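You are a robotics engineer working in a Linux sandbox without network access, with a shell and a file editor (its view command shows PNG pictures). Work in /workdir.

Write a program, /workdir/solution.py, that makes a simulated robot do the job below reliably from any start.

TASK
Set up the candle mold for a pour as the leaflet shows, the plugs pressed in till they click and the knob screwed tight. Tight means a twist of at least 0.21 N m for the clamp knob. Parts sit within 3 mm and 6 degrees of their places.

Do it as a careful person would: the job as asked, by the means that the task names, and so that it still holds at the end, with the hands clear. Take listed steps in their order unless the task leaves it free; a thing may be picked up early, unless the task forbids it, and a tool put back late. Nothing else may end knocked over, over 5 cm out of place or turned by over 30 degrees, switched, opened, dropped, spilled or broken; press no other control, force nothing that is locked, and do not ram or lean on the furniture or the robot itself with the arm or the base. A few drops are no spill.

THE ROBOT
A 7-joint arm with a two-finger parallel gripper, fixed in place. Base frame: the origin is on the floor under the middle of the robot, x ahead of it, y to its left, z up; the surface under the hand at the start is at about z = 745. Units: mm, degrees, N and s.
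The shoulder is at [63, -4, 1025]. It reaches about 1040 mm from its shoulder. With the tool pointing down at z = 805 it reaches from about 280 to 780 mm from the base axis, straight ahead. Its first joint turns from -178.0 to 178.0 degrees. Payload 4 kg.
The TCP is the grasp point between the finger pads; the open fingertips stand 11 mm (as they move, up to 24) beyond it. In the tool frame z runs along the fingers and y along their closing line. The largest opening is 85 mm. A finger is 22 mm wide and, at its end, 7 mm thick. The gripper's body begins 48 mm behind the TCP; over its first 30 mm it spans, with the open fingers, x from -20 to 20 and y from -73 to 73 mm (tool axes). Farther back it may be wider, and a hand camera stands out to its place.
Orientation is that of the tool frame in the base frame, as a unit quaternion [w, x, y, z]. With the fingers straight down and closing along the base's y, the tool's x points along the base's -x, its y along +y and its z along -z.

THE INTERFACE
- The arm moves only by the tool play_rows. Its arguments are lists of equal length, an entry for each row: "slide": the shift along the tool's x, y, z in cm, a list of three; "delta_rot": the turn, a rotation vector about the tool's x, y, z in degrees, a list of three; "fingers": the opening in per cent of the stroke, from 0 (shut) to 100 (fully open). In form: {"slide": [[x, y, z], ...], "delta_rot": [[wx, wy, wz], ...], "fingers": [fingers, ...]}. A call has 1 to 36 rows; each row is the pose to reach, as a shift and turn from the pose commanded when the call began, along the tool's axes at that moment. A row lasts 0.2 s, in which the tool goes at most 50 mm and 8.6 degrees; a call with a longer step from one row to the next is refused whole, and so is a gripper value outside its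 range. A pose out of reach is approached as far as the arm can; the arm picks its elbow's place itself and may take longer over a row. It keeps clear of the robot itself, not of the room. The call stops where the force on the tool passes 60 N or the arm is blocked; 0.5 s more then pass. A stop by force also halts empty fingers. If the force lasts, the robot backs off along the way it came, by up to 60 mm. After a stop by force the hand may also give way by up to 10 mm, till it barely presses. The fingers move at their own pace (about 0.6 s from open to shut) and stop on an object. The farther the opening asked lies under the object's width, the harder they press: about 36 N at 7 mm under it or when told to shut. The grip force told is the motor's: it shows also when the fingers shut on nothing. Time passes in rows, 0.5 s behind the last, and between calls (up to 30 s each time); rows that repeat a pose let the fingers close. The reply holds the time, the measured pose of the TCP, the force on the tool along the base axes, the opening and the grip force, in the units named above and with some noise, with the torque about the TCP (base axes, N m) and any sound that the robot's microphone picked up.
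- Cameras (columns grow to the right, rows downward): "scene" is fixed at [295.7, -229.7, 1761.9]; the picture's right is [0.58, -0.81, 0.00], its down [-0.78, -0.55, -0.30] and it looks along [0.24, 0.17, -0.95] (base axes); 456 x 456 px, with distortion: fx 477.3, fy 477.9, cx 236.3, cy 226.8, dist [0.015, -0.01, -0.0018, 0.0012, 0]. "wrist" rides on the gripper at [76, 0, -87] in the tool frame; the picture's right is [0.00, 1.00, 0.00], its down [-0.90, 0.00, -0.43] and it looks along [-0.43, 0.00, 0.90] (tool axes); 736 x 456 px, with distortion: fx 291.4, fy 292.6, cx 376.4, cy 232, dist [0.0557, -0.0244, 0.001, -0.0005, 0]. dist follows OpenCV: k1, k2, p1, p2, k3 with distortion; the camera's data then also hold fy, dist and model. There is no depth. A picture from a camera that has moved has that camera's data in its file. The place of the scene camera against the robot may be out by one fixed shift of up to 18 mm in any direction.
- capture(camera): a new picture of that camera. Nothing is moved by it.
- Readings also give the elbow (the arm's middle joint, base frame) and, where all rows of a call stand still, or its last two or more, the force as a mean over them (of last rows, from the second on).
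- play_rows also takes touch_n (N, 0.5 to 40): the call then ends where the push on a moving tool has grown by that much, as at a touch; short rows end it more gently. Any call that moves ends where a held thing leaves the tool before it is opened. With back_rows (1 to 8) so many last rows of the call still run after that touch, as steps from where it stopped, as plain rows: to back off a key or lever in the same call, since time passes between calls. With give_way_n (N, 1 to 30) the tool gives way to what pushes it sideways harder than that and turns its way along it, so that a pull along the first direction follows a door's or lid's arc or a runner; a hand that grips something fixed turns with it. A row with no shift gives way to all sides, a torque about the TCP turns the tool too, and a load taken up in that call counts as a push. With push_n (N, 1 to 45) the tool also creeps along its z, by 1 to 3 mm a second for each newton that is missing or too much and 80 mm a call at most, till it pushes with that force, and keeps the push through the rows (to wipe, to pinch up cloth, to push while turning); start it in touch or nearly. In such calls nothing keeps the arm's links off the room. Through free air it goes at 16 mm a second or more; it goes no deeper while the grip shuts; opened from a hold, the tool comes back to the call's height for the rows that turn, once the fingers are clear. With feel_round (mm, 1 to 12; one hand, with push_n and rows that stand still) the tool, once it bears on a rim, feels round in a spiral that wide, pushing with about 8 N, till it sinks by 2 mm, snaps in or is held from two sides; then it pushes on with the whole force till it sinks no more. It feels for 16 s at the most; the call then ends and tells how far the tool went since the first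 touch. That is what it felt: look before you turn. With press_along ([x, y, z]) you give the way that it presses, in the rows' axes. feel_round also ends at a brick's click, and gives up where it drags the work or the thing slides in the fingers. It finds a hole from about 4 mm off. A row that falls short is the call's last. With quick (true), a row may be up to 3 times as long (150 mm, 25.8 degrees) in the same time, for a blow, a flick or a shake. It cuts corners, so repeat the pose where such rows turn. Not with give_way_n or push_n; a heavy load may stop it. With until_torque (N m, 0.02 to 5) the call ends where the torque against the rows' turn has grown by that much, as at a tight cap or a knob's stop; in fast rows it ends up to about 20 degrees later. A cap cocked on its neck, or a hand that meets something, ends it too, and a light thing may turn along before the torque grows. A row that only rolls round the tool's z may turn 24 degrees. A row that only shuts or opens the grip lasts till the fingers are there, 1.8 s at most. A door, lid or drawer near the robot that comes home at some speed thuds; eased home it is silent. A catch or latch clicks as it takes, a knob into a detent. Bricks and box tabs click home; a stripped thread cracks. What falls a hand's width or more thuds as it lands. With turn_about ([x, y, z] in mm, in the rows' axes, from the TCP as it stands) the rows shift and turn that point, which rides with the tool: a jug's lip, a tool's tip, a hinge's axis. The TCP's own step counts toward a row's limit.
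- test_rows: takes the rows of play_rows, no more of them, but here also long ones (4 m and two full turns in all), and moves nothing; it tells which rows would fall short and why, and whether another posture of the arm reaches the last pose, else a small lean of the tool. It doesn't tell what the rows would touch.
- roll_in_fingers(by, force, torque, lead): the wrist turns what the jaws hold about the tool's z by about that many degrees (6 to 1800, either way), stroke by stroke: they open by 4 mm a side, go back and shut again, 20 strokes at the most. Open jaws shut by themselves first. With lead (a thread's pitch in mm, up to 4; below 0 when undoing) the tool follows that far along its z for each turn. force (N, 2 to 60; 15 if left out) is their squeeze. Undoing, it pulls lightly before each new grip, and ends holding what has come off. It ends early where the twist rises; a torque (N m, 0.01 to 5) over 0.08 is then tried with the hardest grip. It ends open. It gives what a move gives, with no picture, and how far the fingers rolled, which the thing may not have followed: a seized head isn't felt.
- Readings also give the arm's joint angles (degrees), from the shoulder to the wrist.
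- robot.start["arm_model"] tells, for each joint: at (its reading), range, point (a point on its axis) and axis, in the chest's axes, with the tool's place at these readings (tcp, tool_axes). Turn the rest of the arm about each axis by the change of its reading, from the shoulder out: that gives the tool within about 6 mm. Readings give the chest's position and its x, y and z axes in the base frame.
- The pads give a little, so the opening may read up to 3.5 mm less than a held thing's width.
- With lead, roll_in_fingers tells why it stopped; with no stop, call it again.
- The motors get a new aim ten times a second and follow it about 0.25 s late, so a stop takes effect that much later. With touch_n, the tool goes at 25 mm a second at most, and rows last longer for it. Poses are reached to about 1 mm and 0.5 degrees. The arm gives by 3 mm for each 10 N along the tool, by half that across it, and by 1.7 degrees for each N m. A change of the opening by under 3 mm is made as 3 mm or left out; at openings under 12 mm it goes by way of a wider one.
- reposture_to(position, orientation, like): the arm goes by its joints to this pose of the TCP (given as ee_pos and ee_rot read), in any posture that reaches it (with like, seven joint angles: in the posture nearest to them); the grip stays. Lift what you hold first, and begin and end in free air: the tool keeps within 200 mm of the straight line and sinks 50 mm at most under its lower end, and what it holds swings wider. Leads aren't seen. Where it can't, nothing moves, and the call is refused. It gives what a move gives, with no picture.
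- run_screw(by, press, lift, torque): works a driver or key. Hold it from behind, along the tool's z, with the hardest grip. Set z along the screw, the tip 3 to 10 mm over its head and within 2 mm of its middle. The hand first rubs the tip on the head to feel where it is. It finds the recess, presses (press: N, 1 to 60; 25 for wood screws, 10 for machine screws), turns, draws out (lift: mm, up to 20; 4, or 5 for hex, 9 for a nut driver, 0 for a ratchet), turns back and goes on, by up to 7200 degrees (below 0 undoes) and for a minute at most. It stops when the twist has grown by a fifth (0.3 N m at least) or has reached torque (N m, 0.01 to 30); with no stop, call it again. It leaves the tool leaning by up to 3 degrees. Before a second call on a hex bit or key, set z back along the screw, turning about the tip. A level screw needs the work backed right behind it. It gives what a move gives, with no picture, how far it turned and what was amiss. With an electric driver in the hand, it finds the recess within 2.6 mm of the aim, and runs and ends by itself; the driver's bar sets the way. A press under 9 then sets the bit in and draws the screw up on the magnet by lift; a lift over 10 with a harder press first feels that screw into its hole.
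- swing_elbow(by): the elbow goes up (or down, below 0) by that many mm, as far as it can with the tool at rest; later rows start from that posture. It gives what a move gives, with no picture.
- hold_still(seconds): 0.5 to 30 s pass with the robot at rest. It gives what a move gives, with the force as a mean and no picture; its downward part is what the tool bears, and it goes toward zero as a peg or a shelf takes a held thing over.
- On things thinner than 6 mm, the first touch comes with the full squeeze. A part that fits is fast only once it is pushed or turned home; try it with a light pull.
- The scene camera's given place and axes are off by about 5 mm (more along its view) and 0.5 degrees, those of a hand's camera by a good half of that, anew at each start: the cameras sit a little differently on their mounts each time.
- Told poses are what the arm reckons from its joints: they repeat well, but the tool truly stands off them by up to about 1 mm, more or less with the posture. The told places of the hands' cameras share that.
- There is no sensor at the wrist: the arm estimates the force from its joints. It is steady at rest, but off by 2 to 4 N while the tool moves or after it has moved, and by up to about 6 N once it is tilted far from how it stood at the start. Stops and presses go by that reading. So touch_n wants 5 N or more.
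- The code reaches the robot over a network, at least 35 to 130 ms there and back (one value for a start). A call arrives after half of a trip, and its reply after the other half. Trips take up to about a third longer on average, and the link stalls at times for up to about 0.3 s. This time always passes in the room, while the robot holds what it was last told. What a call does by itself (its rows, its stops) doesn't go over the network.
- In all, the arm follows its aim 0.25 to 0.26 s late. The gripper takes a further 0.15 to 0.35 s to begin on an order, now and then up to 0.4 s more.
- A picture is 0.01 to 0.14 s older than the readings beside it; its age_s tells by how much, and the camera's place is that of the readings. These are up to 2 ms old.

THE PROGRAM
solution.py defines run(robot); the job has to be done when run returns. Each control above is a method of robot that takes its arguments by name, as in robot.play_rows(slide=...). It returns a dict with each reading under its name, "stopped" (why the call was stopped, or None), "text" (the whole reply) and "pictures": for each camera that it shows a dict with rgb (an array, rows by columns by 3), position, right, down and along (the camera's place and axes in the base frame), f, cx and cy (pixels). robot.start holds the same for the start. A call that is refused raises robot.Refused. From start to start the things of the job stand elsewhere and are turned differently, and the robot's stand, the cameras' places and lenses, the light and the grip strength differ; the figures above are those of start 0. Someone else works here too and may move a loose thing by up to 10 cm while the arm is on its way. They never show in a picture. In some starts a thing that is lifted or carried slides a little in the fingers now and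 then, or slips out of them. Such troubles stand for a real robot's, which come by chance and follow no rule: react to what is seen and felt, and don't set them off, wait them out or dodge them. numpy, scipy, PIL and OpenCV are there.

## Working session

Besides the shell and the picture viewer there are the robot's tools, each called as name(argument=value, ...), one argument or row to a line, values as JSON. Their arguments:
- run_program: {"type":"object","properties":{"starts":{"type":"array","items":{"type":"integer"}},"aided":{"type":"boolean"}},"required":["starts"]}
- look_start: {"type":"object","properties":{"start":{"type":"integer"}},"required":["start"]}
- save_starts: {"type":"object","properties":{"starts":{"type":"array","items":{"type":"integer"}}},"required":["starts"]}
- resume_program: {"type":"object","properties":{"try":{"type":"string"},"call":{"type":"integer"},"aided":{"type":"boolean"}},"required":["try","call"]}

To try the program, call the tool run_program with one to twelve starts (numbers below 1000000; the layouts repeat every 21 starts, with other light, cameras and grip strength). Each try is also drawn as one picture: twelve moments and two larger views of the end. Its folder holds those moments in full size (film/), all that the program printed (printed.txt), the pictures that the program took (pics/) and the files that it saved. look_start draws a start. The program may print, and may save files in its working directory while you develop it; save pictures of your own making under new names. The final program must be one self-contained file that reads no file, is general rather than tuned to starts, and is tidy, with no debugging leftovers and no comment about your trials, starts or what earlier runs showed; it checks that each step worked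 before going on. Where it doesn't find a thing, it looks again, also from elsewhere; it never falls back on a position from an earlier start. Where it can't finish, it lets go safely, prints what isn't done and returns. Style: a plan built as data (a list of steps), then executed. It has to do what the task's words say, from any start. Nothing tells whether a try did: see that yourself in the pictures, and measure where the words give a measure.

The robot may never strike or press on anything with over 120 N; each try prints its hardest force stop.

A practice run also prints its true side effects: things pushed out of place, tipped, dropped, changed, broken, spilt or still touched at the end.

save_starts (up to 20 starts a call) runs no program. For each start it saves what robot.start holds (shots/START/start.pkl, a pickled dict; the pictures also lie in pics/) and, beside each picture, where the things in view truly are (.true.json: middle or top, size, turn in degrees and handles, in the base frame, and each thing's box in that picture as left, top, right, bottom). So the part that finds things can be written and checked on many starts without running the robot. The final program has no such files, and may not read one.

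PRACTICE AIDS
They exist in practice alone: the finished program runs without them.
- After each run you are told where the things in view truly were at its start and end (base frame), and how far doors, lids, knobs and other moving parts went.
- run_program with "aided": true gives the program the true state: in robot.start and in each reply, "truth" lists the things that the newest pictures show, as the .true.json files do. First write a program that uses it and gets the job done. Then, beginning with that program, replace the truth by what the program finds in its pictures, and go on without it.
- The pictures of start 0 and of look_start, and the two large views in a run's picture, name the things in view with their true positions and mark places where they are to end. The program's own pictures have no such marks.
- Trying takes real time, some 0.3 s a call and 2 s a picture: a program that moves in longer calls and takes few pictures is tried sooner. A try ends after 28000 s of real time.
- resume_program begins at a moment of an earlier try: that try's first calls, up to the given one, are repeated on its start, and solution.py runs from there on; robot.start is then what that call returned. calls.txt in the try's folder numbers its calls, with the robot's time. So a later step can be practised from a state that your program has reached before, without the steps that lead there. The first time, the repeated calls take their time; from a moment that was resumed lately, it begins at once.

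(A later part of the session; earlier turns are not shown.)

View /workdir/w/m.png

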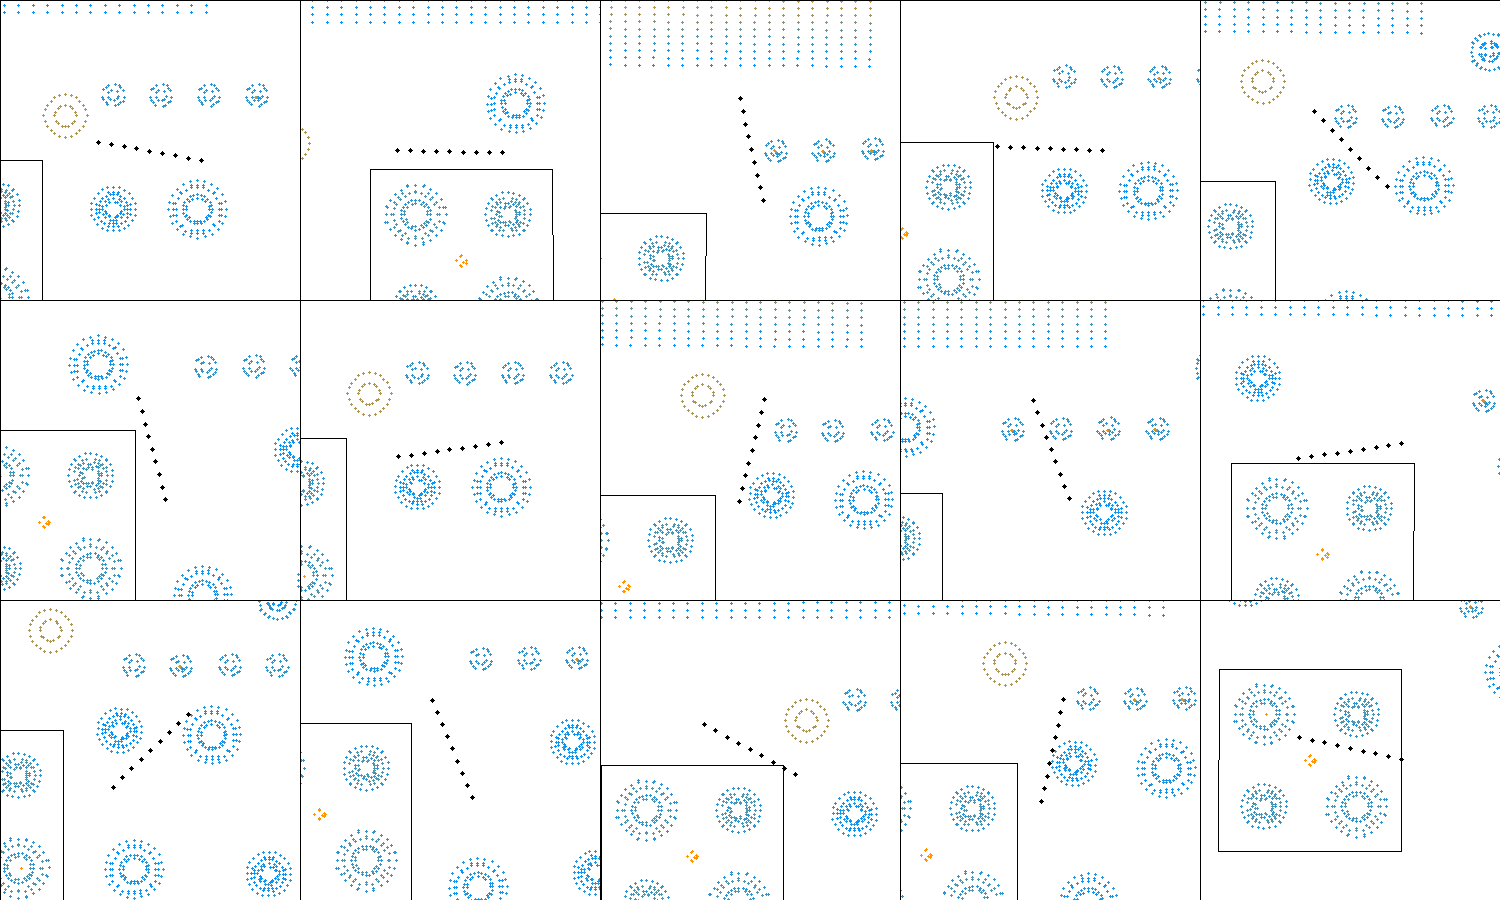

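```bash
cd /workdir && wc -l src/* && cat src/00_head* src/10_geometry* src/20_shapes*
```

```text
   15 src/00_head.py
   99 src/10_geometry.py
  116 src/20_shapes.py
  117 src/30_camera.py
  165 src/40_fit.py
  280 src/50_find.py
   90 src/55_survey.py
  191 src/57_room.py
  219 src/60_arm.py
  207 src/70_plan.py
  516 src/80_job.py
 2015 total
"""Sets up the candle mold as its leaflet shows: plugs, wick pins, tubes, centering rings,
clamp cross, clamp knob.

Everything is found with the wrist camera, by fitting models of the parts to edges in its
pictures. Units are mm, degrees and N, in the robot's base frame.
"""
import itertools
from dataclasses import dataclass, field

import cv2
import numpy as np
from scipy import ndimage
from scipy.optimize import least_squares
from scipy.spatial.transform import Rotation

# ---------------------------------------------------------------- geometry

UP = np.array([0.0, 0.0, 1.0])


def vec(*values):
    return np.array(values, float)


def norm(v):
    return float(np.linalg.norm(v))


def unit(v):
    v = np.asarray(v, float)
    return v / np.maximum(np.linalg.norm(v, axis=-1, keepdims=True), 1e-9)


def wrap(angle, period=360.0):
    return (angle + period / 2) % period - period / 2


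def bearing(v):
    """Compass angle of a vector's horizontal part, in degrees."""
    return float(np.degrees(np.arctan2(v[1], v[0])))


def compass(angle):
    return vec(np.cos(np.radians(angle)), np.sin(np.radians(angle)), 0)


def angle_between(a, b):
    return float(np.degrees(np.arccos(np.clip(unit(a) @ unit(b), -1, 1))))


def turn(axis, degrees):
    return Rotation.from_rotvec(unit(axis) * np.radians(degrees)).as_matrix()


def turn_vector(matrix):
    return Rotation.from_matrix(matrix).as_rotvec(degrees=True)


def from_turn_vector(degrees):
    return Rotation.from_rotvec(degrees, degrees=True).as_matrix()


def swing(a, b):
    """The shortest rotation that takes direction a to direction b."""
    axis = np.cross(unit(a), unit(b))
    if norm(axis) < 1e-9:
        axis = np.cross(a, vec(0.6, 0.8, 0.0) if abs(a[2]) > 0.5 else UP)
    return turn(axis, angle_between(a, b))


class Pose:
    """A rigid frame: origin p and axes R (as columns)."""

    def __init__(self, p, R=None):
        self.p = np.array(p, float)
        self.R = np.eye(3) if R is None else np.array(R, float)

    def __mul__(self, other):
        return Pose(self.p + self.R @ other.p, self.R @ other.R)

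    def inverse(self):
        return Pose(-self.R.T @ self.p, self.R.T)

    def to_world(self, points):
        return np.asarray(points, float) @ self.R.T + self.p

    def to_local(self, points):
        return (np.asarray(points, float) - self.p) @ self.R

    def shifted(self, shift):
        return Pose(self.p + shift, self.R)

    def raised(self, height):
        return self.shifted(UP * height)

    @property
    def axis(self):
        return self.R[:, 2]

    @property
    def tilt(self):
        return angle_between(self.axis, UP)

    @property
    def yaw(self):
        return bearing(swing(self.axis, UP) @ self.R[:, 0])


def spun(pose, degrees):
    return Pose(pose.p, pose.R @ turn(UP, degrees))


def backed(tool, distance):
    return tool.shifted(-tool.axis * distance)


# ---------------------------------------------------------------- the kit

TABLE_FRONT = 270.0
TABLE_Z = 745.0
MAT_Z = 754.0


def circle(radius, z, count=48, centre=(0.0, 0.0)):
    a = np.linspace(0, 2 * np.pi, count, endpoint=False)
    return np.c_[centre[0] + radius * np.cos(a), centre[1] + radius * np.sin(a), np.full(count, z)]


def lathe(*profile, centre=(0.0, 0.0)):
    """Corner points of a convex round solid, from (radius, height) pairs."""
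    return np.vstack([circle(r, z, centre=centre) for r, z in profile])


def cuboid(xs, ys, zs):
    return np.array(list(itertools.product(xs, ys, zs)), float)


@dataclass(frozen=True)
class Mark:
    """A circle on a flat face that shows as an edge in brightness."""
    radius: float
    z: float
    facing: int           # +1 on the top face, -1 on the underside
    outward: int          # +1 brighter outside, -1 darker outside


@dataclass(eq=False)
class Kind:
    """A sort of part. Its frame lies in the middle of its underside, with z along its axis."""
    family: str
    size: str
    count: int
    colour: str
    radius: float
    height: float
    solids: list                # convex pieces, as corner points
    marks: list
    grip_radius: float          # of the cylinder that the fingers take
    grip_floor: float           # the fingertips stay above this height
    most_pitch: float           # how far the tool may lean against its axis while fitting it
    period: float = 0.0         # degrees after which it looks the same; 0 if it is round
    two_ended: bool = False
    soft: bool = False          # whether the grip squashes it
    sunk: float = 0.0           # how much of its foot is out of sight where it stands
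    likely: float = 0.4         # the agreement with the views at which it may be there
    sure: float = 0.62          # and at which it is

    @property
    def name(self):
        return f"{self.size} {self.family}".strip()

    @property
    def hover(self):
        """How far the hand stands back from its grasp to look."""
        return self.height - self.grip_floor + 32

    def middle(self, pose):
        return pose.p + pose.axis * self.height / 2


def plug_kind(size, colour, r):
    flange, boss = lathe((r + 3.8, 0), (r + 4.6, 1), (r + 4.6, 6)), lathe((r, 6), (r, 17.7), (r - 2.3, 20))
    marks = [Mark(4.6, 20, 1, 1), Mark(r - 2.3, 20, 1, -1)]
    return Kind("plug", size, 2, colour, r + 4.6, 20.0, [flange, boss], marks,
                grip_radius=r, grip_floor=7.0, most_pitch=10, soft=True)


def ring_kind(size, colour, r):
    rim, spigot = lathe((r + 3.85, 5.3), (r + 3.85, 16)), lathe((r - 2, 0), (r, 2.5), (r, 5.3))
    marks = [Mark(r - 3.1, 16, 1, 1), Mark(7.35, 16, 1, -1), Mark(2.1, 16, 1, 1), Mark(r - 3.1, 0, -1, 1)]
    return Kind("ring", size, 2, colour, r + 3.85, 16.0, [rim, spigot], marks,
                grip_radius=r + 3.85, grip_floor=7.0, most_pitch=25, period=90)


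def tube_kind(size, r):
    marks = [Mark(radius, z, facing, outward) for z, facing in ((70, 1), (0, -1))
             for radius, outward in ((r + 0.75, 1), (r + 3.15, -1))]
    return Kind("tube", size, 2, "metal", r + 3.1, 70.0, [lathe((r + 3.1, 0), (r + 3.1, 70))], marks,
                grip_radius=r + 3.1, grip_floor=42.0, most_pitch=30, two_ended=True, sure=0.55)


def cross_kind(arm):
    ends = [lathe((8.7, 0), (8.7, 4.5), centre=arm * compass(a)[:2]) for a in (0, 90, 180, 270)]
    span = np.linspace(-arm, arm, 13)
    bars = [cuboid(span, (-4.6, 4.6), (0, 4.5)), cuboid((-4.6, 4.6), span, (0, 4.5))]
    return Kind("cross", "", 1, "red", arm + 8.7, 16.0, [lathe((11.9, 0), (11.9, 16))] + bars + ends,
                [Mark(4.5, 16, 1, 1)], grip_radius=11.9, grip_floor=5.5, most_pitch=20, period=90)


# The mold base. Its frame lies on the plate, at the post; the wide sockets are on its x axis.
SOCKET_OFFSET = 54.45
SOCKETS = [("wide", vec(SOCKET_OFFSET, 0, 0)), ("wide", vec(-SOCKET_OFFSET, 0, 0)),
           ("slim", vec(0, SOCKET_OFFSET, 0)), ("slim", vec(0, -SOCKET_OFFSET, 0))]
SOCKET_RADIUS = {"wide": 28.0, "slim": 21.95}
SOCKET_HEIGHT = 3.6
PLATE_Z = MAT_Z + 12
PLATE_HALF = 76.0
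POST_HEIGHT = 116.0
PIN_SEAT = 6.5
HOLDER_HEIGHT = 20.0

PLUGS = {"wide": plug_kind("wide", "orange", 20.4), "slim": plug_kind("slim", "blue", 14.4)}
RINGS = {"wide": ring_kind("wide", "orange", 20.4), "slim": ring_kind("slim", "blue", 14.4)}
TUBES = {"wide": tube_kind("wide", 20.4), "slim": tube_kind("slim", 14.4)}
PIN = Kind("pin", "", 4, "brass", 2.0, 87.0, [lathe((1, 0), (1.9, 2), (1.9, 85), (1, 87))], [],
           grip_radius=2.0, grip_floor=62.0, most_pitch=60, two_ended=True, sunk=16.0)
CROSS = cross_kind(SOCKET_OFFSET)
KNOB = Kind("knob", "", 1, "black", 16.0, 18.0, [lathe((15, 4.4), (16, 5.4), (16, 16.5), (14.6, 18)), lathe((8, 0), (8, 5))],
            [Mark(4.2, 18, 1, 1)], grip_radius=16.0, grip_floor=6.0, most_pitch=0)
KINDS = [*PLUGS.values(), *RINGS.values(), CROSS, *TUBES.values(), PIN, KNOB]
```

```bash
cd /workdir && cat src/70_plan*
```

```text
# ---------------------------------------------------------------- choosing how to take and put a part

LEAST_GAP = 3.0
TRAVEL_GAP = 16.0
CRUISING_HEIGHT = 95.0    # of the empty hand above the table, over any part that may stand there
SLIDE = 22.0              # by which a long part may sink in the fingers and still be held
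UPRIGHT_PITCH = 52        # up to this pitch in the hand, a part can be stood on the table
PITCHES = (0, 5, 10, 15, 20, 25, 30, 37, 45, 52, 60, 75, 90, 105, 122, 128, 135, 142)


def holding(kind, pitch):
    """The pose of a part in the tool frame, with the tool leaning by pitch about its closing line."""
    tip, side = fingertip_reach(2 * kind.grip_radius), np.sign(pitch)
    R = turn(vec(0, 1, 0), pitch) @ np.diag([1.0, -1.0, -1.0])
    axis = R[:, 2]
    if kind is PIN and abs(pitch) >= 45:
        corner = vec(-11 * side, 0, tip)
        return Pose(corner + 1.4 * side * R[:, 0] - axis * (kind.grip_floor + 12), R)
    if kind.two_ended:
        height = max(kind.grip_floor + 14 - abs(pitch) / 4, kind.height / 2)
        return Pose(vec(0, 0, tip - 14 + min(abs(pitch) / 9, 5)) - axis * height, R)
    if UPRIGHT_PITCH < abs(pitch) < 120:
        return Pose(vec(0, 0, tip - 8) - axis * kind.height / 2, R)
    on_axis, low_corner = vec(np.clip(pitch / 4, -5, 5), 0, tip - 3), vec(8 * side, 0, tip - 3)
    if abs(pitch) > 120:
        on_axis, low_corner = on_axis * vec(-1, 1, 1), low_corner * vec(-1, 1, 1)
    height = kind.grip_floor + 3 if abs(pitch) <= UPRIGHT_PITCH else kind.height - 5.5
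    return Pose(on_axis + axis * (axis @ (low_corner - on_axis) - height), R)


def pitch_of(hold):
    return angle_between(hold.axis, -UP)


def open_width(kind, hold):
    """The opening at which the fingers pass on both sides of a part."""
    return 2 * (kind.grip_radius if pitch_of(hold) < UPRIGHT_PITCH + 4 or kind is CROSS else kind.radius) + 13


@dataclass
class Grasp:
    tool: Pose
    hold: Pose            # the part in the tool frame
    pitch: float
    cost: float


class Planner:
    """Chooses poses and routes that the arm reaches and that keep the hand off all things."""

    def __init__(self, arm, room):
        self.arm, self.room = arm, room
        self.unlucky = []         # poses of the tool that have led to trouble

    def price(self, kind, hold, tool, cloud, rise):
        """What a tight or awkward pose of the hand round a part costs; infinite if it will not do."""
        poses, wide = [tool, backed(tool, kind.hover), tool.raised(rise)], open_width(kind, hold)
        if not all(self.arm.reaches(pose) for pose in poses):
            return np.inf
        if min(self.room.headroom(tool, opening) for opening in (wide, 2 * kind.grip_radius)) < -0.5:
            return np.inf
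        gap = min(self.room.clearance(pose, wide, cloud) for pose in poses + [backed(tool, kind.hover / 2)])
        if gap < LEAST_GAP:
            return np.inf
        twist, wrist, roll = self.arm.posture(tool)[4:]
        strain = 0.04 * abs(twist) + 0.3 * max(0.0, 40 - wrist, wrist - 90) + 0.02 * abs(roll)
        mishaps = sum(norm(tool.p - other.p) < 15 and norm(turn_vector(other.R.T @ tool.R)) < 18 for other in self.unlucky)
        return 2 * max(0.0, 8 - gap) + max(0.0, 15 - gap) + strain + 12 * mishaps

    def putting(self, kind, hold, target, rise, without=None):
        """The best pose of the tool that has a held part at its target, and its price."""
        if pitch_of(hold) > kind.most_pitch + 4:
            return None, np.inf
        cloud = self.room.cloud(target.p, without)
        tools = [spun(target, spin) * hold.inverse() for spin in np.arange(0, 360, kind.period or 7.5)]
        return min(((tool, self.price(kind, hold, tool, cloud, rise)) for tool in tools), key=lambda pair: pair[1])

    def grasps(self, part):
        kind = part.kind
        frames = [part.pose, flipped(kind, part.pose)] if kind.two_ended else [part.pose]
        most = 90 if kind.two_ended else UPRIGHT_PITCH if kind is CROSS else 180
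        holds = {sign * pitch: holding(kind, sign * pitch).inverse() for pitch in PITCHES if pitch <= most for sign in (1, -1)}
        for frame, spin in itertools.product(frames, np.arange(0, 360, 10.0)):
            turned = spun(frame, spin)
            for pitch, hold in holds.items():
                tool = turned * hold
                lean = angle_between(tool.axis, -UP)
                if lean < 60:
                    cost = 0.5 * abs(pitch) + 0.1 * lean + 20 * abs(tool.R[2, 1])
                    yield Grasp(tool, tool.inverse() * frame, pitch, cost)

    def grasp(self, part, target, rise, like=None):
        """The best grasp of a part on its way to a target, or None. With like, one near that pose."""
        kind, best, prices = part.kind, None, {}
        cloud = self.room.cloud(part.middle, without=part)
        options = list(self.grasps(part))
        for grasp in options if like else ():
            grasp.cost += 0.15 * norm(turn_vector(like.R.T @ grasp.tool.R))
        for grasp in sorted(options, key=lambda grasp: grasp.cost):
            if best and grasp.cost > best.cost:
                break
            grasp.cost += self.price(kind, grasp.hold, grasp.tool, cloud, 25.0)
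            if grasp.cost < (best.cost if best else np.inf):
                if kind.period or grasp.pitch not in prices:
                    prices[grasp.pitch] = self.putting(kind, grasp.hold, target, rise, part)[1]
                grasp.cost += min(prices[grasp.pitch], 35.0 if abs(grasp.pitch) <= UPRIGHT_PITCH else 70.0)
                if not best or grasp.cost < best.cost:
                    best = grasp
        return best

    def free_spots(self, size):
        """Level places with room for a thing of this radius, the handiest first."""
        room, cloud, rim, spots = self.room, self.room.cloud(), circle(size + 10, 0, 16), []
        for spot in room.base.p + cuboid(np.arange(-260, 141, 20), np.arange(-400, 401, 20), (0,)):
            levels = room.level(spot + rim)
            free = np.linalg.norm(cloud[:, :2] - spot[:2], axis=1).min() - size
            if (levels.min() == levels.max() <= MAT_Z and free > 25 and spot[0] > 380
                    and 340 < norm((spot - self.arm.shoulder)[:2]) < 650):
                cost = norm((spot - self.arm.pose.p)[:2]) + 0.5 * norm(spot - room.base.p) + 6 * max(0, 60 - free)
                spots.append((cost, np.r_[spot[:2], levels[0]]))
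        return [spot for _, spot in sorted(spots, key=lambda pair: pair[0])[:25]]

    def parking(self, load):
        """A pose of the tool that sets a held part down where it is easy to take again, or None.

        A tube or pin that cannot be stood is laid down. Other parts are set down as nearly upright
        as the hand can lean, and tip the rest of the way by themselves.
        """
        kind, hold, pitch, cloud = load.kind, load.pose, pitch_of(load.pose), self.room.cloud()
        if kind.two_ended:
            tilts = [90] if kind is PIN else [0, 90]
        else:
            tilts = np.arange(max(pitch - 68, 0), pitch + 1, 4)
        for tilt in tilts:
            upward = turn(np.cross(hold.axis, -UP), tilt) @ hold.axis
            if angle_between(upward, -UP) > 69:
                continue
            for spot in self.free_spots(kind.height / 2 if kind.two_ended and tilt else kind.radius):
                tools = []
                for spin in range(0, 360, 15):
                    tool = Pose(spot, turn(UP, spin) @ swing(upward, UP))
                    tools.append(tool.shifted(spot - np.r_[kind.middle(tool * hold)[:2], lowest(kind, tool * hold)]))
                prices = [self.price(kind, hold, tool, cloud, 25.0) + 0.03 * norm(turn_vector(self.arm.pose.R.T @ tool.R))
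                          for tool in tools]
                if min(prices) < 18:
                    return tools[int(np.argmin(prices))]
        return None

    def lifted(self, pose, rise):
        """The pose raised, and drawn in toward the shoulder as far as the reach needs."""
        if rise < 1:
            return pose
        inward = -compass(self.arm.azimuth(pose.p))
        options = (pose.shifted(UP * rise + inward * distance) for distance in range(0, 100, 5))
        return next((option for option in options if self.arm.reaches(option)), pose.raised(rise))

    def is_clear(self, tool, cloud, load=None, headroom=TRAVEL_GAP):
        room, opening = self.room, self.arm.opening
        if room.clearance(tool, opening, cloud) < TRAVEL_GAP or room.headroom(tool, opening) < headroom:
            return False
        if not load:
            return True
        sunk = (tool * load.pose).raised(-SLIDE * load.kind.two_ended)
        return (room.gap_round(load.kind, tool * load.pose, cloud) >= TRAVEL_GAP - 5
                and room.gap_round(load.kind, sunk, cloud) >= LEAST_GAP)

    def passing_height(self, tool, cloud, load, cruising):
        headroom = CRUISING_HEIGHT if cruising else TRAVEL_GAP
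        rises = (rise for rise in range(0, 250, 10) if self.is_clear(self.lifted(tool, rise), cloud, load, headroom))
        return tool.p[2] + next(rises, 250)

    def route(self, goal, load=None):
        """Rows to a pose that pass no higher than the things on the way make necessary."""
        arm, cloud = self.arm, self.room.cloud()
        across = [arm.aim] + arm.sweep(arm.aim, goal, 30.0)
        far = [min(norm((tool.p - end.p)[:2]) for end in (arm.aim, goal)) > 60 for tool in across]
        heights = np.array([self.passing_height(tool, cloud, load, away and not load) for tool, away in zip(across, far)])
        raised = heights > np.array([tool.p[2] for tool in across])
        apart = abs(np.arange(len(across))[:, None] - np.arange(len(across)))
        slopes = np.where(raised, heights - 25 * np.maximum(apart - 1, 0), -np.inf).max(1)
        heights = ndimage.grey_closing(np.maximum(heights, slopes), size=5, mode="nearest")
        corners = [self.lifted(tool, z - tool.p[2]) for tool, z in zip(across, heights)]
        rows = arm.line(arm.aim, corners[0], 25.0) if corners[0] is not arm.aim else []
        for a, b in zip(corners, corners[1:]):
            rows += arm.line(a, b, 42.0)
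        return rows + arm.line(corners[-1], goal, 20.0) + [goal] * (corners[-1] is not across[-1])

    def side_view(self, tool):
        """A pose near the given one that has the camera look at the same place from another side."""
        cloud = self.room.cloud(tool.p)
        rolls = sorted((-70, 70, -50, 50), key=lambda roll: (-abs(roll), abs(self.arm.posture(spun(tool, roll))[6])))
        options = (backed(spun(tool, roll), back) for back in (0, 25, 50, 75, 100) for roll in rolls)
        return next((pose for pose in options if self.arm.reaches(pose) and self.is_clear(pose, cloud)),
                    backed(tool, 100))

    def viewpoint(self, spot, distance):
        """A pose in which the camera looks down at a spot, the tool leaning out as far as it must."""
        azimuth = self.arm.azimuth(spot)
        sight = vec(-np.sin(np.radians(20)), 0, np.cos(np.radians(20)))
        for lean in range(12, 60, 2):
            R = tool_axes(azimuth, leaning(azimuth, lean))
            tool = Pose(spot - R @ (distance * sight + CAMERA.p), R)
            if self.arm.reaches(tool) and (not self.room or self.is_clear(tool, self.room.cloud(tool.p))):
                return tool
        return None
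```

```bash
cd /workdir && cat src/57_room* src/60_arm*
```

```text
# ---------------------------------------------------------------- the table and what stands on it

FARTHEST = 1060.0                         # nothing farther from the robot is taken for a part
LEAFLET_SIZE = (420.0, 300.0)
LEAFLET_RULES = (-201, -67, 67, 201)      # the upright lines between its panels, from its middle


def landmarks(views):
    """Points in space, from the features that pairs of views have in common."""
    sift, matcher, features, points = cv2.SIFT_create(contrastThreshold=0.015), cv2.BFMatcher(), [], []
    for view in views:
        keys, looks = sift.detectAndCompute((view.map("light") // 255).astype(np.uint8), view.map("free"))
        if len(keys) > 1:
            features.append((view.pose.p, view.ray(np.array([key.pt for key in keys])), looks))
    for (a, rays_a, looks_a), (b, rays_b, looks_b) in itertools.combinations(features, 2):
        for match, second in matcher.knnMatch(looks_a, looks_b, k=2):
            u, v = rays_a[match.queryIdx], rays_b[match.trainIdx]
            if match.distance < 0.75 * second.distance and u @ v < 0.985:
                s, t = np.linalg.lstsq(np.c_[u, -v], b - a, rcond=None)[0]
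                if min(s, t) > 100 and norm(a + s * u - b - t * v) < 2.0:
                    points.append(a + s * u)
    return np.array(points).reshape(-1, 3)


def find_leaflet(views):
    """The frame of the standing leaflet (at its foot, x up its slope, y along it), or None."""
    points = landmarks(views)
    points = points[points[:, 2] > PLATE_Z + 8]
    on_sheet, random = points[:0], np.random.default_rng(0)
    for _ in range(600 if len(points) > 25 else 0):
        a, b, c = random.choice(points, 3, replace=False)
        normal = unit(np.cross(b - a, c - a))
        near = points[abs((points - a) @ normal) < 2.5]
        if abs(normal[2]) < 0.8 and norm(normal) > 0.5 and len(near) > len(on_sheet):
            on_sheet = near
    if len(on_sheet) < 25:
        return None
    centre = on_sheet.mean(0)
    normal = np.linalg.svd(on_sheet - centre, full_matrices=False)[2][2]
    normal *= np.sign(normal[2])
    slope = unit(UP - normal[2] * normal)
    sheet = Pose(centre - slope * (centre[2] - TABLE_Z) / slope[2], np.c_[slope, np.cross(normal, slope), normal])
    grid = sheet.to_world(cuboid(np.arange(20, 170, 2.0), np.arange(-400, 401), (0,))).reshape(-1, 801, 3)
    dark, seen = 0.0, 20.0
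    for view in views:
        pixels = view.project(grid)
        light, free = view.sample("light", pixels), view.sample("free", pixels)
        dark = dark + np.sum(np.clip(1 - light / (cv2.blur(light, (15, 1)) + 1), -0.06, 0.06) * free, 0)
        seen = seen + free.sum(0)
    rules = ndimage.maximum_filter1d(dark / seen, 5)
    middle = np.argmax(sum(np.roll(rules, -rule) for rule in LEAFLET_RULES)[300:501]) - 100
    return sheet.shifted(sheet.R[:, 1] * middle)


def find_mat(chart, views):
    """The frame of the mat and half its sides, or None."""
    layers = [chart.layer(view, "green", MAT_Z) for view in views]
    green = sum(image * free for image, free in layers) / (sum(free for _, free in layers) + 0.1) > 0.5
    patches, count = ndimage.label(ndimage.binary_opening(ndimage.binary_closing(green, iterations=2), iterations=4))
    if not count:
        return None
    largest = patches == 1 + np.argmax(np.bincount(patches.ravel())[1:])
    centre, sides, angle = cv2.minAreaRect(chart.grid[largest].astype(np.float32))
    return Pose(vec(*centre, MAT_Z), turn(UP, angle)), np.array(sides) / 2 + 1


def skin(solids):
    """Points all over convex solids that stand upright, some millimetres apart."""
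    points = []
    for solid in solids:
        low, high = solid[:, 2].min(), solid[:, 2].max()
        outline = np.unique(solid[::2 if len(solid) > 90 else 1, :2].round(), axis=0)
        core = (outline + outline.mean(0)) / 2
        points += [np.c_[outline, np.full(len(outline), z)] for z in np.linspace(low, high, int((high - low) / 12) + 2)]
        points += [np.c_[core, np.full(len(core), z)] for z in (low, high)]
    points = np.vstack(points)
    return points[np.unique((points / 4).round(), axis=0, return_index=True)[1]]


SKINS = {kind: skin(kind.solids) for kind in KINDS}
CORNERS = np.array(list(itertools.product((0, 1), repeat=3)))
POST = skin([lathe((4, 0), (4, POST_HEIGHT))])
PIN_HOLDER = skin([lathe((9, 0), (9, HOLDER_HEIGHT))])


def hand_boxes(opening):
    return np.array(finger_boxes(opening) + HAND_BOXES, float)


class Room:
    """What is known to stand on the table, and how much room that leaves to the hand."""

    def __init__(self, base, mat, leaflet):
        self.base, self.leaflet = base, leaflet
        self.floors = [(Pose(base.p + UP * SOCKET_HEIGHT, base.R @ turn(UP, 45)), vec(PLATE_HALF, PLATE_HALF))]
        self.floors += [mat] if mat else []
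        self.fixtures = [base.to_world(POST)]
        if leaflet:
            width, height = LEAFLET_SIZE
            self.fixtures.append(leaflet.to_world(cuboid(np.linspace(0, height, 26),
                                                         np.linspace(-width / 2, width / 2, 36), (0,))))
        self.loose = []
        self.seated = []
        self.refuted = []
        self.mistaken = None      # a kind of which one of the known parts may be something else

    def quota(self, kind):
        return kind.count + (kind is self.mistaken)

    def is_complete(self):
        found = [part.kind for part in self.loose + self.seated if part.score > part.kind.likely + 0.08]
        return all(found.count(kind) >= kind.count for kind in KINDS)

    def refutals(self, part):
        """How often a closer look has shown that such a part is not in this place."""
        return sum(other.kind is part.kind and norm(other.middle - part.middle) < 10 for other in self.refuted)

    def credit(self, part):
        return part.score - 0.16 * self.refutals(part)

    def admits(self, part):
        """Whether a part could really be where it was found."""
        if self.leaflet:
            _, along, off = self.leaflet.to_local(part.middle)
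            if abs(along) < LEAFLET_SIZE[0] / 2 and off < min(part.kind.radius, 10):
                return False
        score = part.score if part.kind is self.mistaken else self.credit(part)
        return score > part.kind.likely and norm(part.middle[:2]) < FARTHEST

    def unrest(self, part):
        """What speaks against a part's pose because it is sunk into its floor or floats above it."""
        surface = part.pose.to_world(SKINS[part.kind])
        above = surface[:, 2].min() - min(self.level(surface).min(), PLATE_Z)
        return float(np.interp(above, (-3.5, -1.5, 2.5, 5), (0.2, 0, 0, 0.1)))

    def add(self, parts):
        self.loose += parts
        self.fixtures += [PIN_HOLDER + np.r_[part.pose.p[:2], MAT_Z] for part in parts
                          if part.kind is PIN and part.pose.tilt < 10 and self.level(part.pose.p) <= MAT_Z]

    def refute(self, part):
        self.loose.remove(part)
        self.refuted.append(part)

    def in_sight(self, part, views):
        """In how many of the views the top of a part is hidden neither by the hand nor by other parts."""
        top = part.middle + UP * (part.middle[2] - lowest(part.kind, part.pose))
        cloud = self.cloud(top, without=part) - top
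        cloud, count = cloud[cloud[:, 2] > 12], 0
        for view in views:
            sight = unit(view.pose.p - top)
            if view.sees(np.array([top, part.middle])).all():
                count += np.linalg.norm(np.cross(cloud, sight), axis=1).min(initial=99) > 6
        return count

    def level(self, points):
        """The height of the surface under each point."""
        level = np.full(np.shape(points)[:-1], TABLE_Z)
        for frame, half in self.floors:
            over = np.all(abs(frame.to_local(points)[..., :2]) < half, -1)
            level = np.where(over, np.maximum(level, frame.p[2]), level)
        return level

    def cloud(self, near=None, without=None):
        """Points on all things but one; with near, on those within the hand's length of that place."""
        parts = [part.pose.to_world(SKINS[part.kind]) for part in self.loose + self.seated if part is not without]
        points = np.vstack(self.fixtures + parts)
        return points if near is None else points[np.linalg.norm(points[:, :2] - near[:2], axis=1) < 260]

    def headroom(self, tool, opening):
        """The least height of the hand above the table, mat or plate."""
        corners = tool.to_world(hand_boxes(opening)[:, CORNERS, (0, 1, 2)])
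        return float(np.min(corners[..., 2] - self.level(corners)))

    def clearance(self, tool, opening, cloud):
        """The least gap between the hand and the points, up to 30 mm."""
        boxes, points = hand_boxes(opening), tool.to_local(cloud)
        points = points[np.all((points > boxes.min((0, 1)) - 30) & (points < boxes.max((0, 1)) + 30), 1)]
        outside = np.maximum(np.maximum(boxes[:, :1] - points, points - boxes[:, 1:]), 0)
        return float(np.linalg.norm(outside, axis=2).min(initial=30.0))

    def gap_round(self, kind, pose, cloud):
        """The least gap between a part and the points or the table, up to 30 mm."""
        points = pose.to_local(cloud)
        aside = np.hypot(points[:, 0], points[:, 1]) - kind.radius
        along = abs(points[:, 2] - kind.height / 2) - kind.height / 2
        surface = pose.to_world(SKINS[kind])
        gap = min(float(np.min(surface[:, 2] - self.level(surface))), 30.0)
        return float(np.hypot(np.maximum(aside, 0), np.maximum(along, 0)).min(initial=gap))


# ---------------------------------------------------------------- the arm

FULL_OPENING = 85.0
ROWS_PER_CALL = 36
FELL_SHORT = "the arm fell short of its goal"


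def tool_axes(heading, pointing=-UP):
    """Axes of the tool with its camera on the side of heading and its fingers along pointing."""
    return swing(-UP, pointing) @ turn(UP, heading) @ np.diag([1.0, -1.0, -1.0])


def leaning(towards, lean):
    """The direction that points down, but by lean degrees towards a compass angle."""
    return compass(towards) * np.sin(np.radians(lean)) - UP * np.cos(np.radians(lean))


class Arm:
    """Moves the tool to poses in the base frame and keeps the newest readings."""

    def __init__(self, robot):
        self.robot = robot
        model, chest = robot.start["arm_model"], np.array(robot.start["chest position"], float)
        joints = model["point"] + chest
        self.chain = list(zip(joints, model["axis"], model["at"]))
        self.chain_end = Pose(model["tcp"] + chest, Rotation.from_matrix(np.transpose(model["tool_axes"])).as_matrix())
        self.shoulder = np.r_[joints[0, :2], joints[1, 2]]
        self.upper_arm, self.forearm = norm(joints[3] - joints[1]), norm(joints[5] - joints[3])
        self.hand = norm(np.subtract(model["tcp"], model["point"][5]))
        self.mount = CAMERA
        self.camera_offsets = []
        self.opening = FULL_OPENING
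        self.sounds = []
        self.read(robot.start)
        self.aim = self.pose

    def read(self, reply):
        w, x, y, z = reply["ee_rot"]
        self.reply = reply
        self.pose = Pose(reply["ee_pos"], Rotation.from_quat([x, y, z, w]).as_matrix())
        self.joints = np.array(reply["joint angles"], float)
        self.width = float(reply["gripper_width"])
        self.force = np.array(reply["wrist_force"], float)
        self.sounds += [line for line in reply.get("text", "").splitlines() if line.startswith("heard")]
        return reply

    # -- reach

    def wrist_frame(self, position, pointing):
        """With the elbow up: the first six joint angles, and the tool's x for a last joint at zero."""
        to_wrist = position - self.hand * pointing - self.shoulder
        far, a, b = norm(to_wrist), self.upper_arm, self.forearm
        bend = np.degrees(np.arccos(np.clip((far ** 2 - a * a - b * b) / (2 * a * b), -1, 1)))
        lift = np.degrees(np.arccos(np.clip((far ** 2 + a * a - b * b) / (2 * a * far), -1, 1)))
        azimuth, slope = bearing(to_wrist), angle_between(to_wrist, UP) - lift
        forearm = leaning(azimuth, 180 - slope - bend)
        side = compass(azimuth + 90)
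        twist = np.degrees(np.arctan2(pointing @ side, pointing @ np.cross(side, forearm)))
        angles = [azimuth, slope, 0.0, bend, -twist, angle_between(forearm, pointing)]
        return angles, unit(forearm - (forearm @ pointing) * pointing)

    def posture(self, pose):
        angles, x = self.wrist_frame(pose.p, pose.axis)
        return angles + [float(np.degrees(np.arctan2(pose.R[:, 1] @ x, pose.R[:, 0] @ x)))]

    def tool_at(self, angles):
        moved = Pose(np.zeros(3))
        for (point, axis, at), angle in zip(self.chain, angles):
            R = turn(axis, angle - at)
            moved = moved * Pose(point - R @ point, R)
        return moved * self.chain_end

    def reaches(self, pose):
        _, _, _, elbow, twist, wrist, roll = self.posture(pose)
        return 21 < elbow < 138 and abs(twist) < 125 and 14 < wrist < 110 and abs(roll) < 152

    def is_twisted(self):
        """Whether the wrist has turned over into a posture in which its joints soon run out of range."""
        twist, wrist, roll = self.joints[4:]
        return wrist < -8 or abs(twist) > 125 or abs(roll) > 170

    def is_awkward(self, pose):
        """Whether the wrist would be near to straight or to the end of its range."""
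        twist, wrist = self.posture(pose)[4:6]
        return abs(twist) > 60 or not 30 < wrist < 100

    def azimuth(self, point):
        return bearing(point - self.shoulder)

    # -- paths

    def line(self, start, goal, step):
        """Poses on the straight way, at most step mm apart."""
        spin = turn_vector(start.R.T @ goal.R)
        count = int(max(np.ceil(norm(goal.p - start.p) / step), np.ceil(norm(spin) / min(step / 4 + 1, 8.2)), 1))
        return [Pose(start.p + (goal.p - start.p) * s, start.R @ from_turn_vector(spin * s))
                for s in np.arange(1, count + 1) / count]

    def sweep(self, start, goal, step):
        """Like line, but eased, and rolling the way that keeps the last joint within its range."""
        rolls = self.posture(start)[6], self.posture(goal)[6]
        tipping = turn_vector(swing(start.axis, goal.axis))
        fine = []
        for s in np.linspace(0, 1, 41):
            position, z = start.p + (goal.p - start.p) * s, from_turn_vector(tipping * s) @ start.axis
            x = turn(z, -(rolls[0] + (rolls[1] - rolls[0]) * s)) @ self.wrist_frame(position, z)[1]
            fine.append(Pose(position, np.c_[x, np.cross(z, x), z]))
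        effort = np.cumsum([0] + [max(norm(b.p - a.p) / step, norm(turn_vector(a.R.T @ b.R)) / 8.0, 1e-6)
                                  for a, b in zip(fine, fine[1:])])
        count = int(np.ceil(effort[-1])) + 1
        pace = np.cumsum([0.5] + [1.0] * (count - 2) + [0.5]) if count > 1 else np.ones(1)
        poses = []
        for place in np.interp(pace / pace[-1] * effort[-1], effort, np.arange(41)):
            a, b = fine[min(int(place), 39)], fine[min(int(place), 39) + 1]
            s = place - min(int(place), 39)
            poses.append(Pose(a.p + (b.p - a.p) * s, a.R @ from_turn_vector(turn_vector(a.R.T @ b.R) * s)))
        return poses

    # -- moves

    def play(self, poses, **options):
        """Runs through the poses. Gives why the arm stopped early, or None."""
        for first in range(0, len(poses), ROWS_PER_CALL):
            rows = [self.aim.inverse() * pose for pose in poses[first:first + ROWS_PER_CALL]]
            reply = self.read(self.robot.play_rows(
                slide=[(row.p / 10).tolist() for row in rows],
                delta_rot=[turn_vector(row.R).tolist() for row in rows],
                fingers=[100 * self.opening / FULL_OPENING] * len(rows), **options))
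            last = poses[first + len(rows) - 1]
            self.aim = Pose(last.p, Rotation.from_matrix(last.R).as_matrix())
            sprung = self.pose.p - self.give()
            short = norm(sprung - last.p) - 0.1 * norm(self.force)
            askew = norm(turn_vector(last.R.T @ self.pose.R))
            if reply["stopped"] or "push_n" in options or short > 2.5:
                self.aim = Pose(sprung, self.aim.R)
            if askew > 1.5:
                self.aim = Pose(self.aim.p, self.pose.R)
            if reply["stopped"]:
                return reply["stopped"]
            if "push_n" not in options and (short > 5 or askew > 6):
                return FELL_SHORT
        return None

    def follow(self, poses, careful):
        """Like play, but raises the elbow where it has sunk aside: if careful, after every few rows."""
        count, limit = (8, 14) if careful else (ROWS_PER_CALL, 30)
        for first in range(0, len(poses), count):
            if abs(self.joints[2]) > limit:
                self.raise_elbow()
            if stop := self.play(poses[first:first + count]):
                return stop
        return None

    def give(self):
        """How far the force on the tool holds it off the commanded place."""
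        if norm(self.force) < 6:
            return np.zeros(3)
        return self.pose.R @ (vec(0.15, 0.15, 0.3) * (self.force @ self.pose.R))

    def move(self, goal, step=25.0, **options):
        return self.play(self.line(self.aim, goal, step), **options)

    def settle(self, goal, tolerance=0.55):
        """Takes out what the arm misses of a pose in free air."""
        for _ in range(3):
            shift, rotation = goal.p - self.pose.p, goal.R @ self.pose.R.T
            if norm(self.force) > 9 or (norm(shift * vec(1, 1, 0.5)) < tolerance and norm(turn_vector(rotation)) < 0.7):
                break
            self.move(Pose(self.aim.p + 0.7 * shift, rotation @ self.aim.R), 12.0)

    def grip(self, opening):
        self.opening = float(np.clip(opening, 0, FULL_OPENING))
        return self.play([self.aim] * 2)

    def reposture(self, goal):
        """Goes by the joints to a pose in free air, in the usual posture. Gives whether it could."""
        x, y, z, w = Rotation.from_matrix(goal.R).as_quat()
        try:
            self.read(self.robot.reposture_to(position=goal.p.tolist(), orientation=[w, x, y, z],
                                              like=[float(angle) for angle in self.posture(goal)]))
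        except self.robot.Refused:
            return False
        self.aim = self.pose
        return True

    def bend_to(self, angles):
        """Leads the tool along the way that it goes when the joints turn evenly to these angles."""
        for _ in range(4):
            change = angles - self.joints
            if abs(change).max() < 15:
                break
            way = [self.aim] + [self.tool_at(self.joints + change * s)
                                for s in np.linspace(0, 1, int(abs(change).max() / 5) + 2)[1:]]
            stop = self.play([pose for a, b in zip(way, way[1:]) for pose in self.line(a, b, 45.0)])
            if stop and stop != FELL_SHORT:
                return stop
            self.raise_elbow()
        return None

    def raise_elbow(self):
        self.read(self.robot.swing_elbow(by=150))

    def roll(self, **how):
        """Turns what the fingers hold. Gives by how many degrees, and why it stopped."""
        reply = self.read(self.robot.roll_in_fingers(**how))
        self.aim, self.opening = self.pose, self.width
        return abs(float(reply["fingers rolled"])), reply["stopped"] or ""

    def heard(self, sound):
        return any(sound in line for line in self.sounds)

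    def look(self):
        picture = self.robot.capture(camera="wrist")["pictures"]["wrist"]
        axes = Rotation.from_matrix(np.c_[picture["right"], picture["down"], picture["along"]]).as_matrix()
        tool = Pose(picture["position"], axes) * CAMERA.inverse()
        self.camera_offsets.append(self.pose.p - tool.p)
        return View(picture, tool.shifted(np.median(self.camera_offsets, 0)), self.width, self.mount)
```

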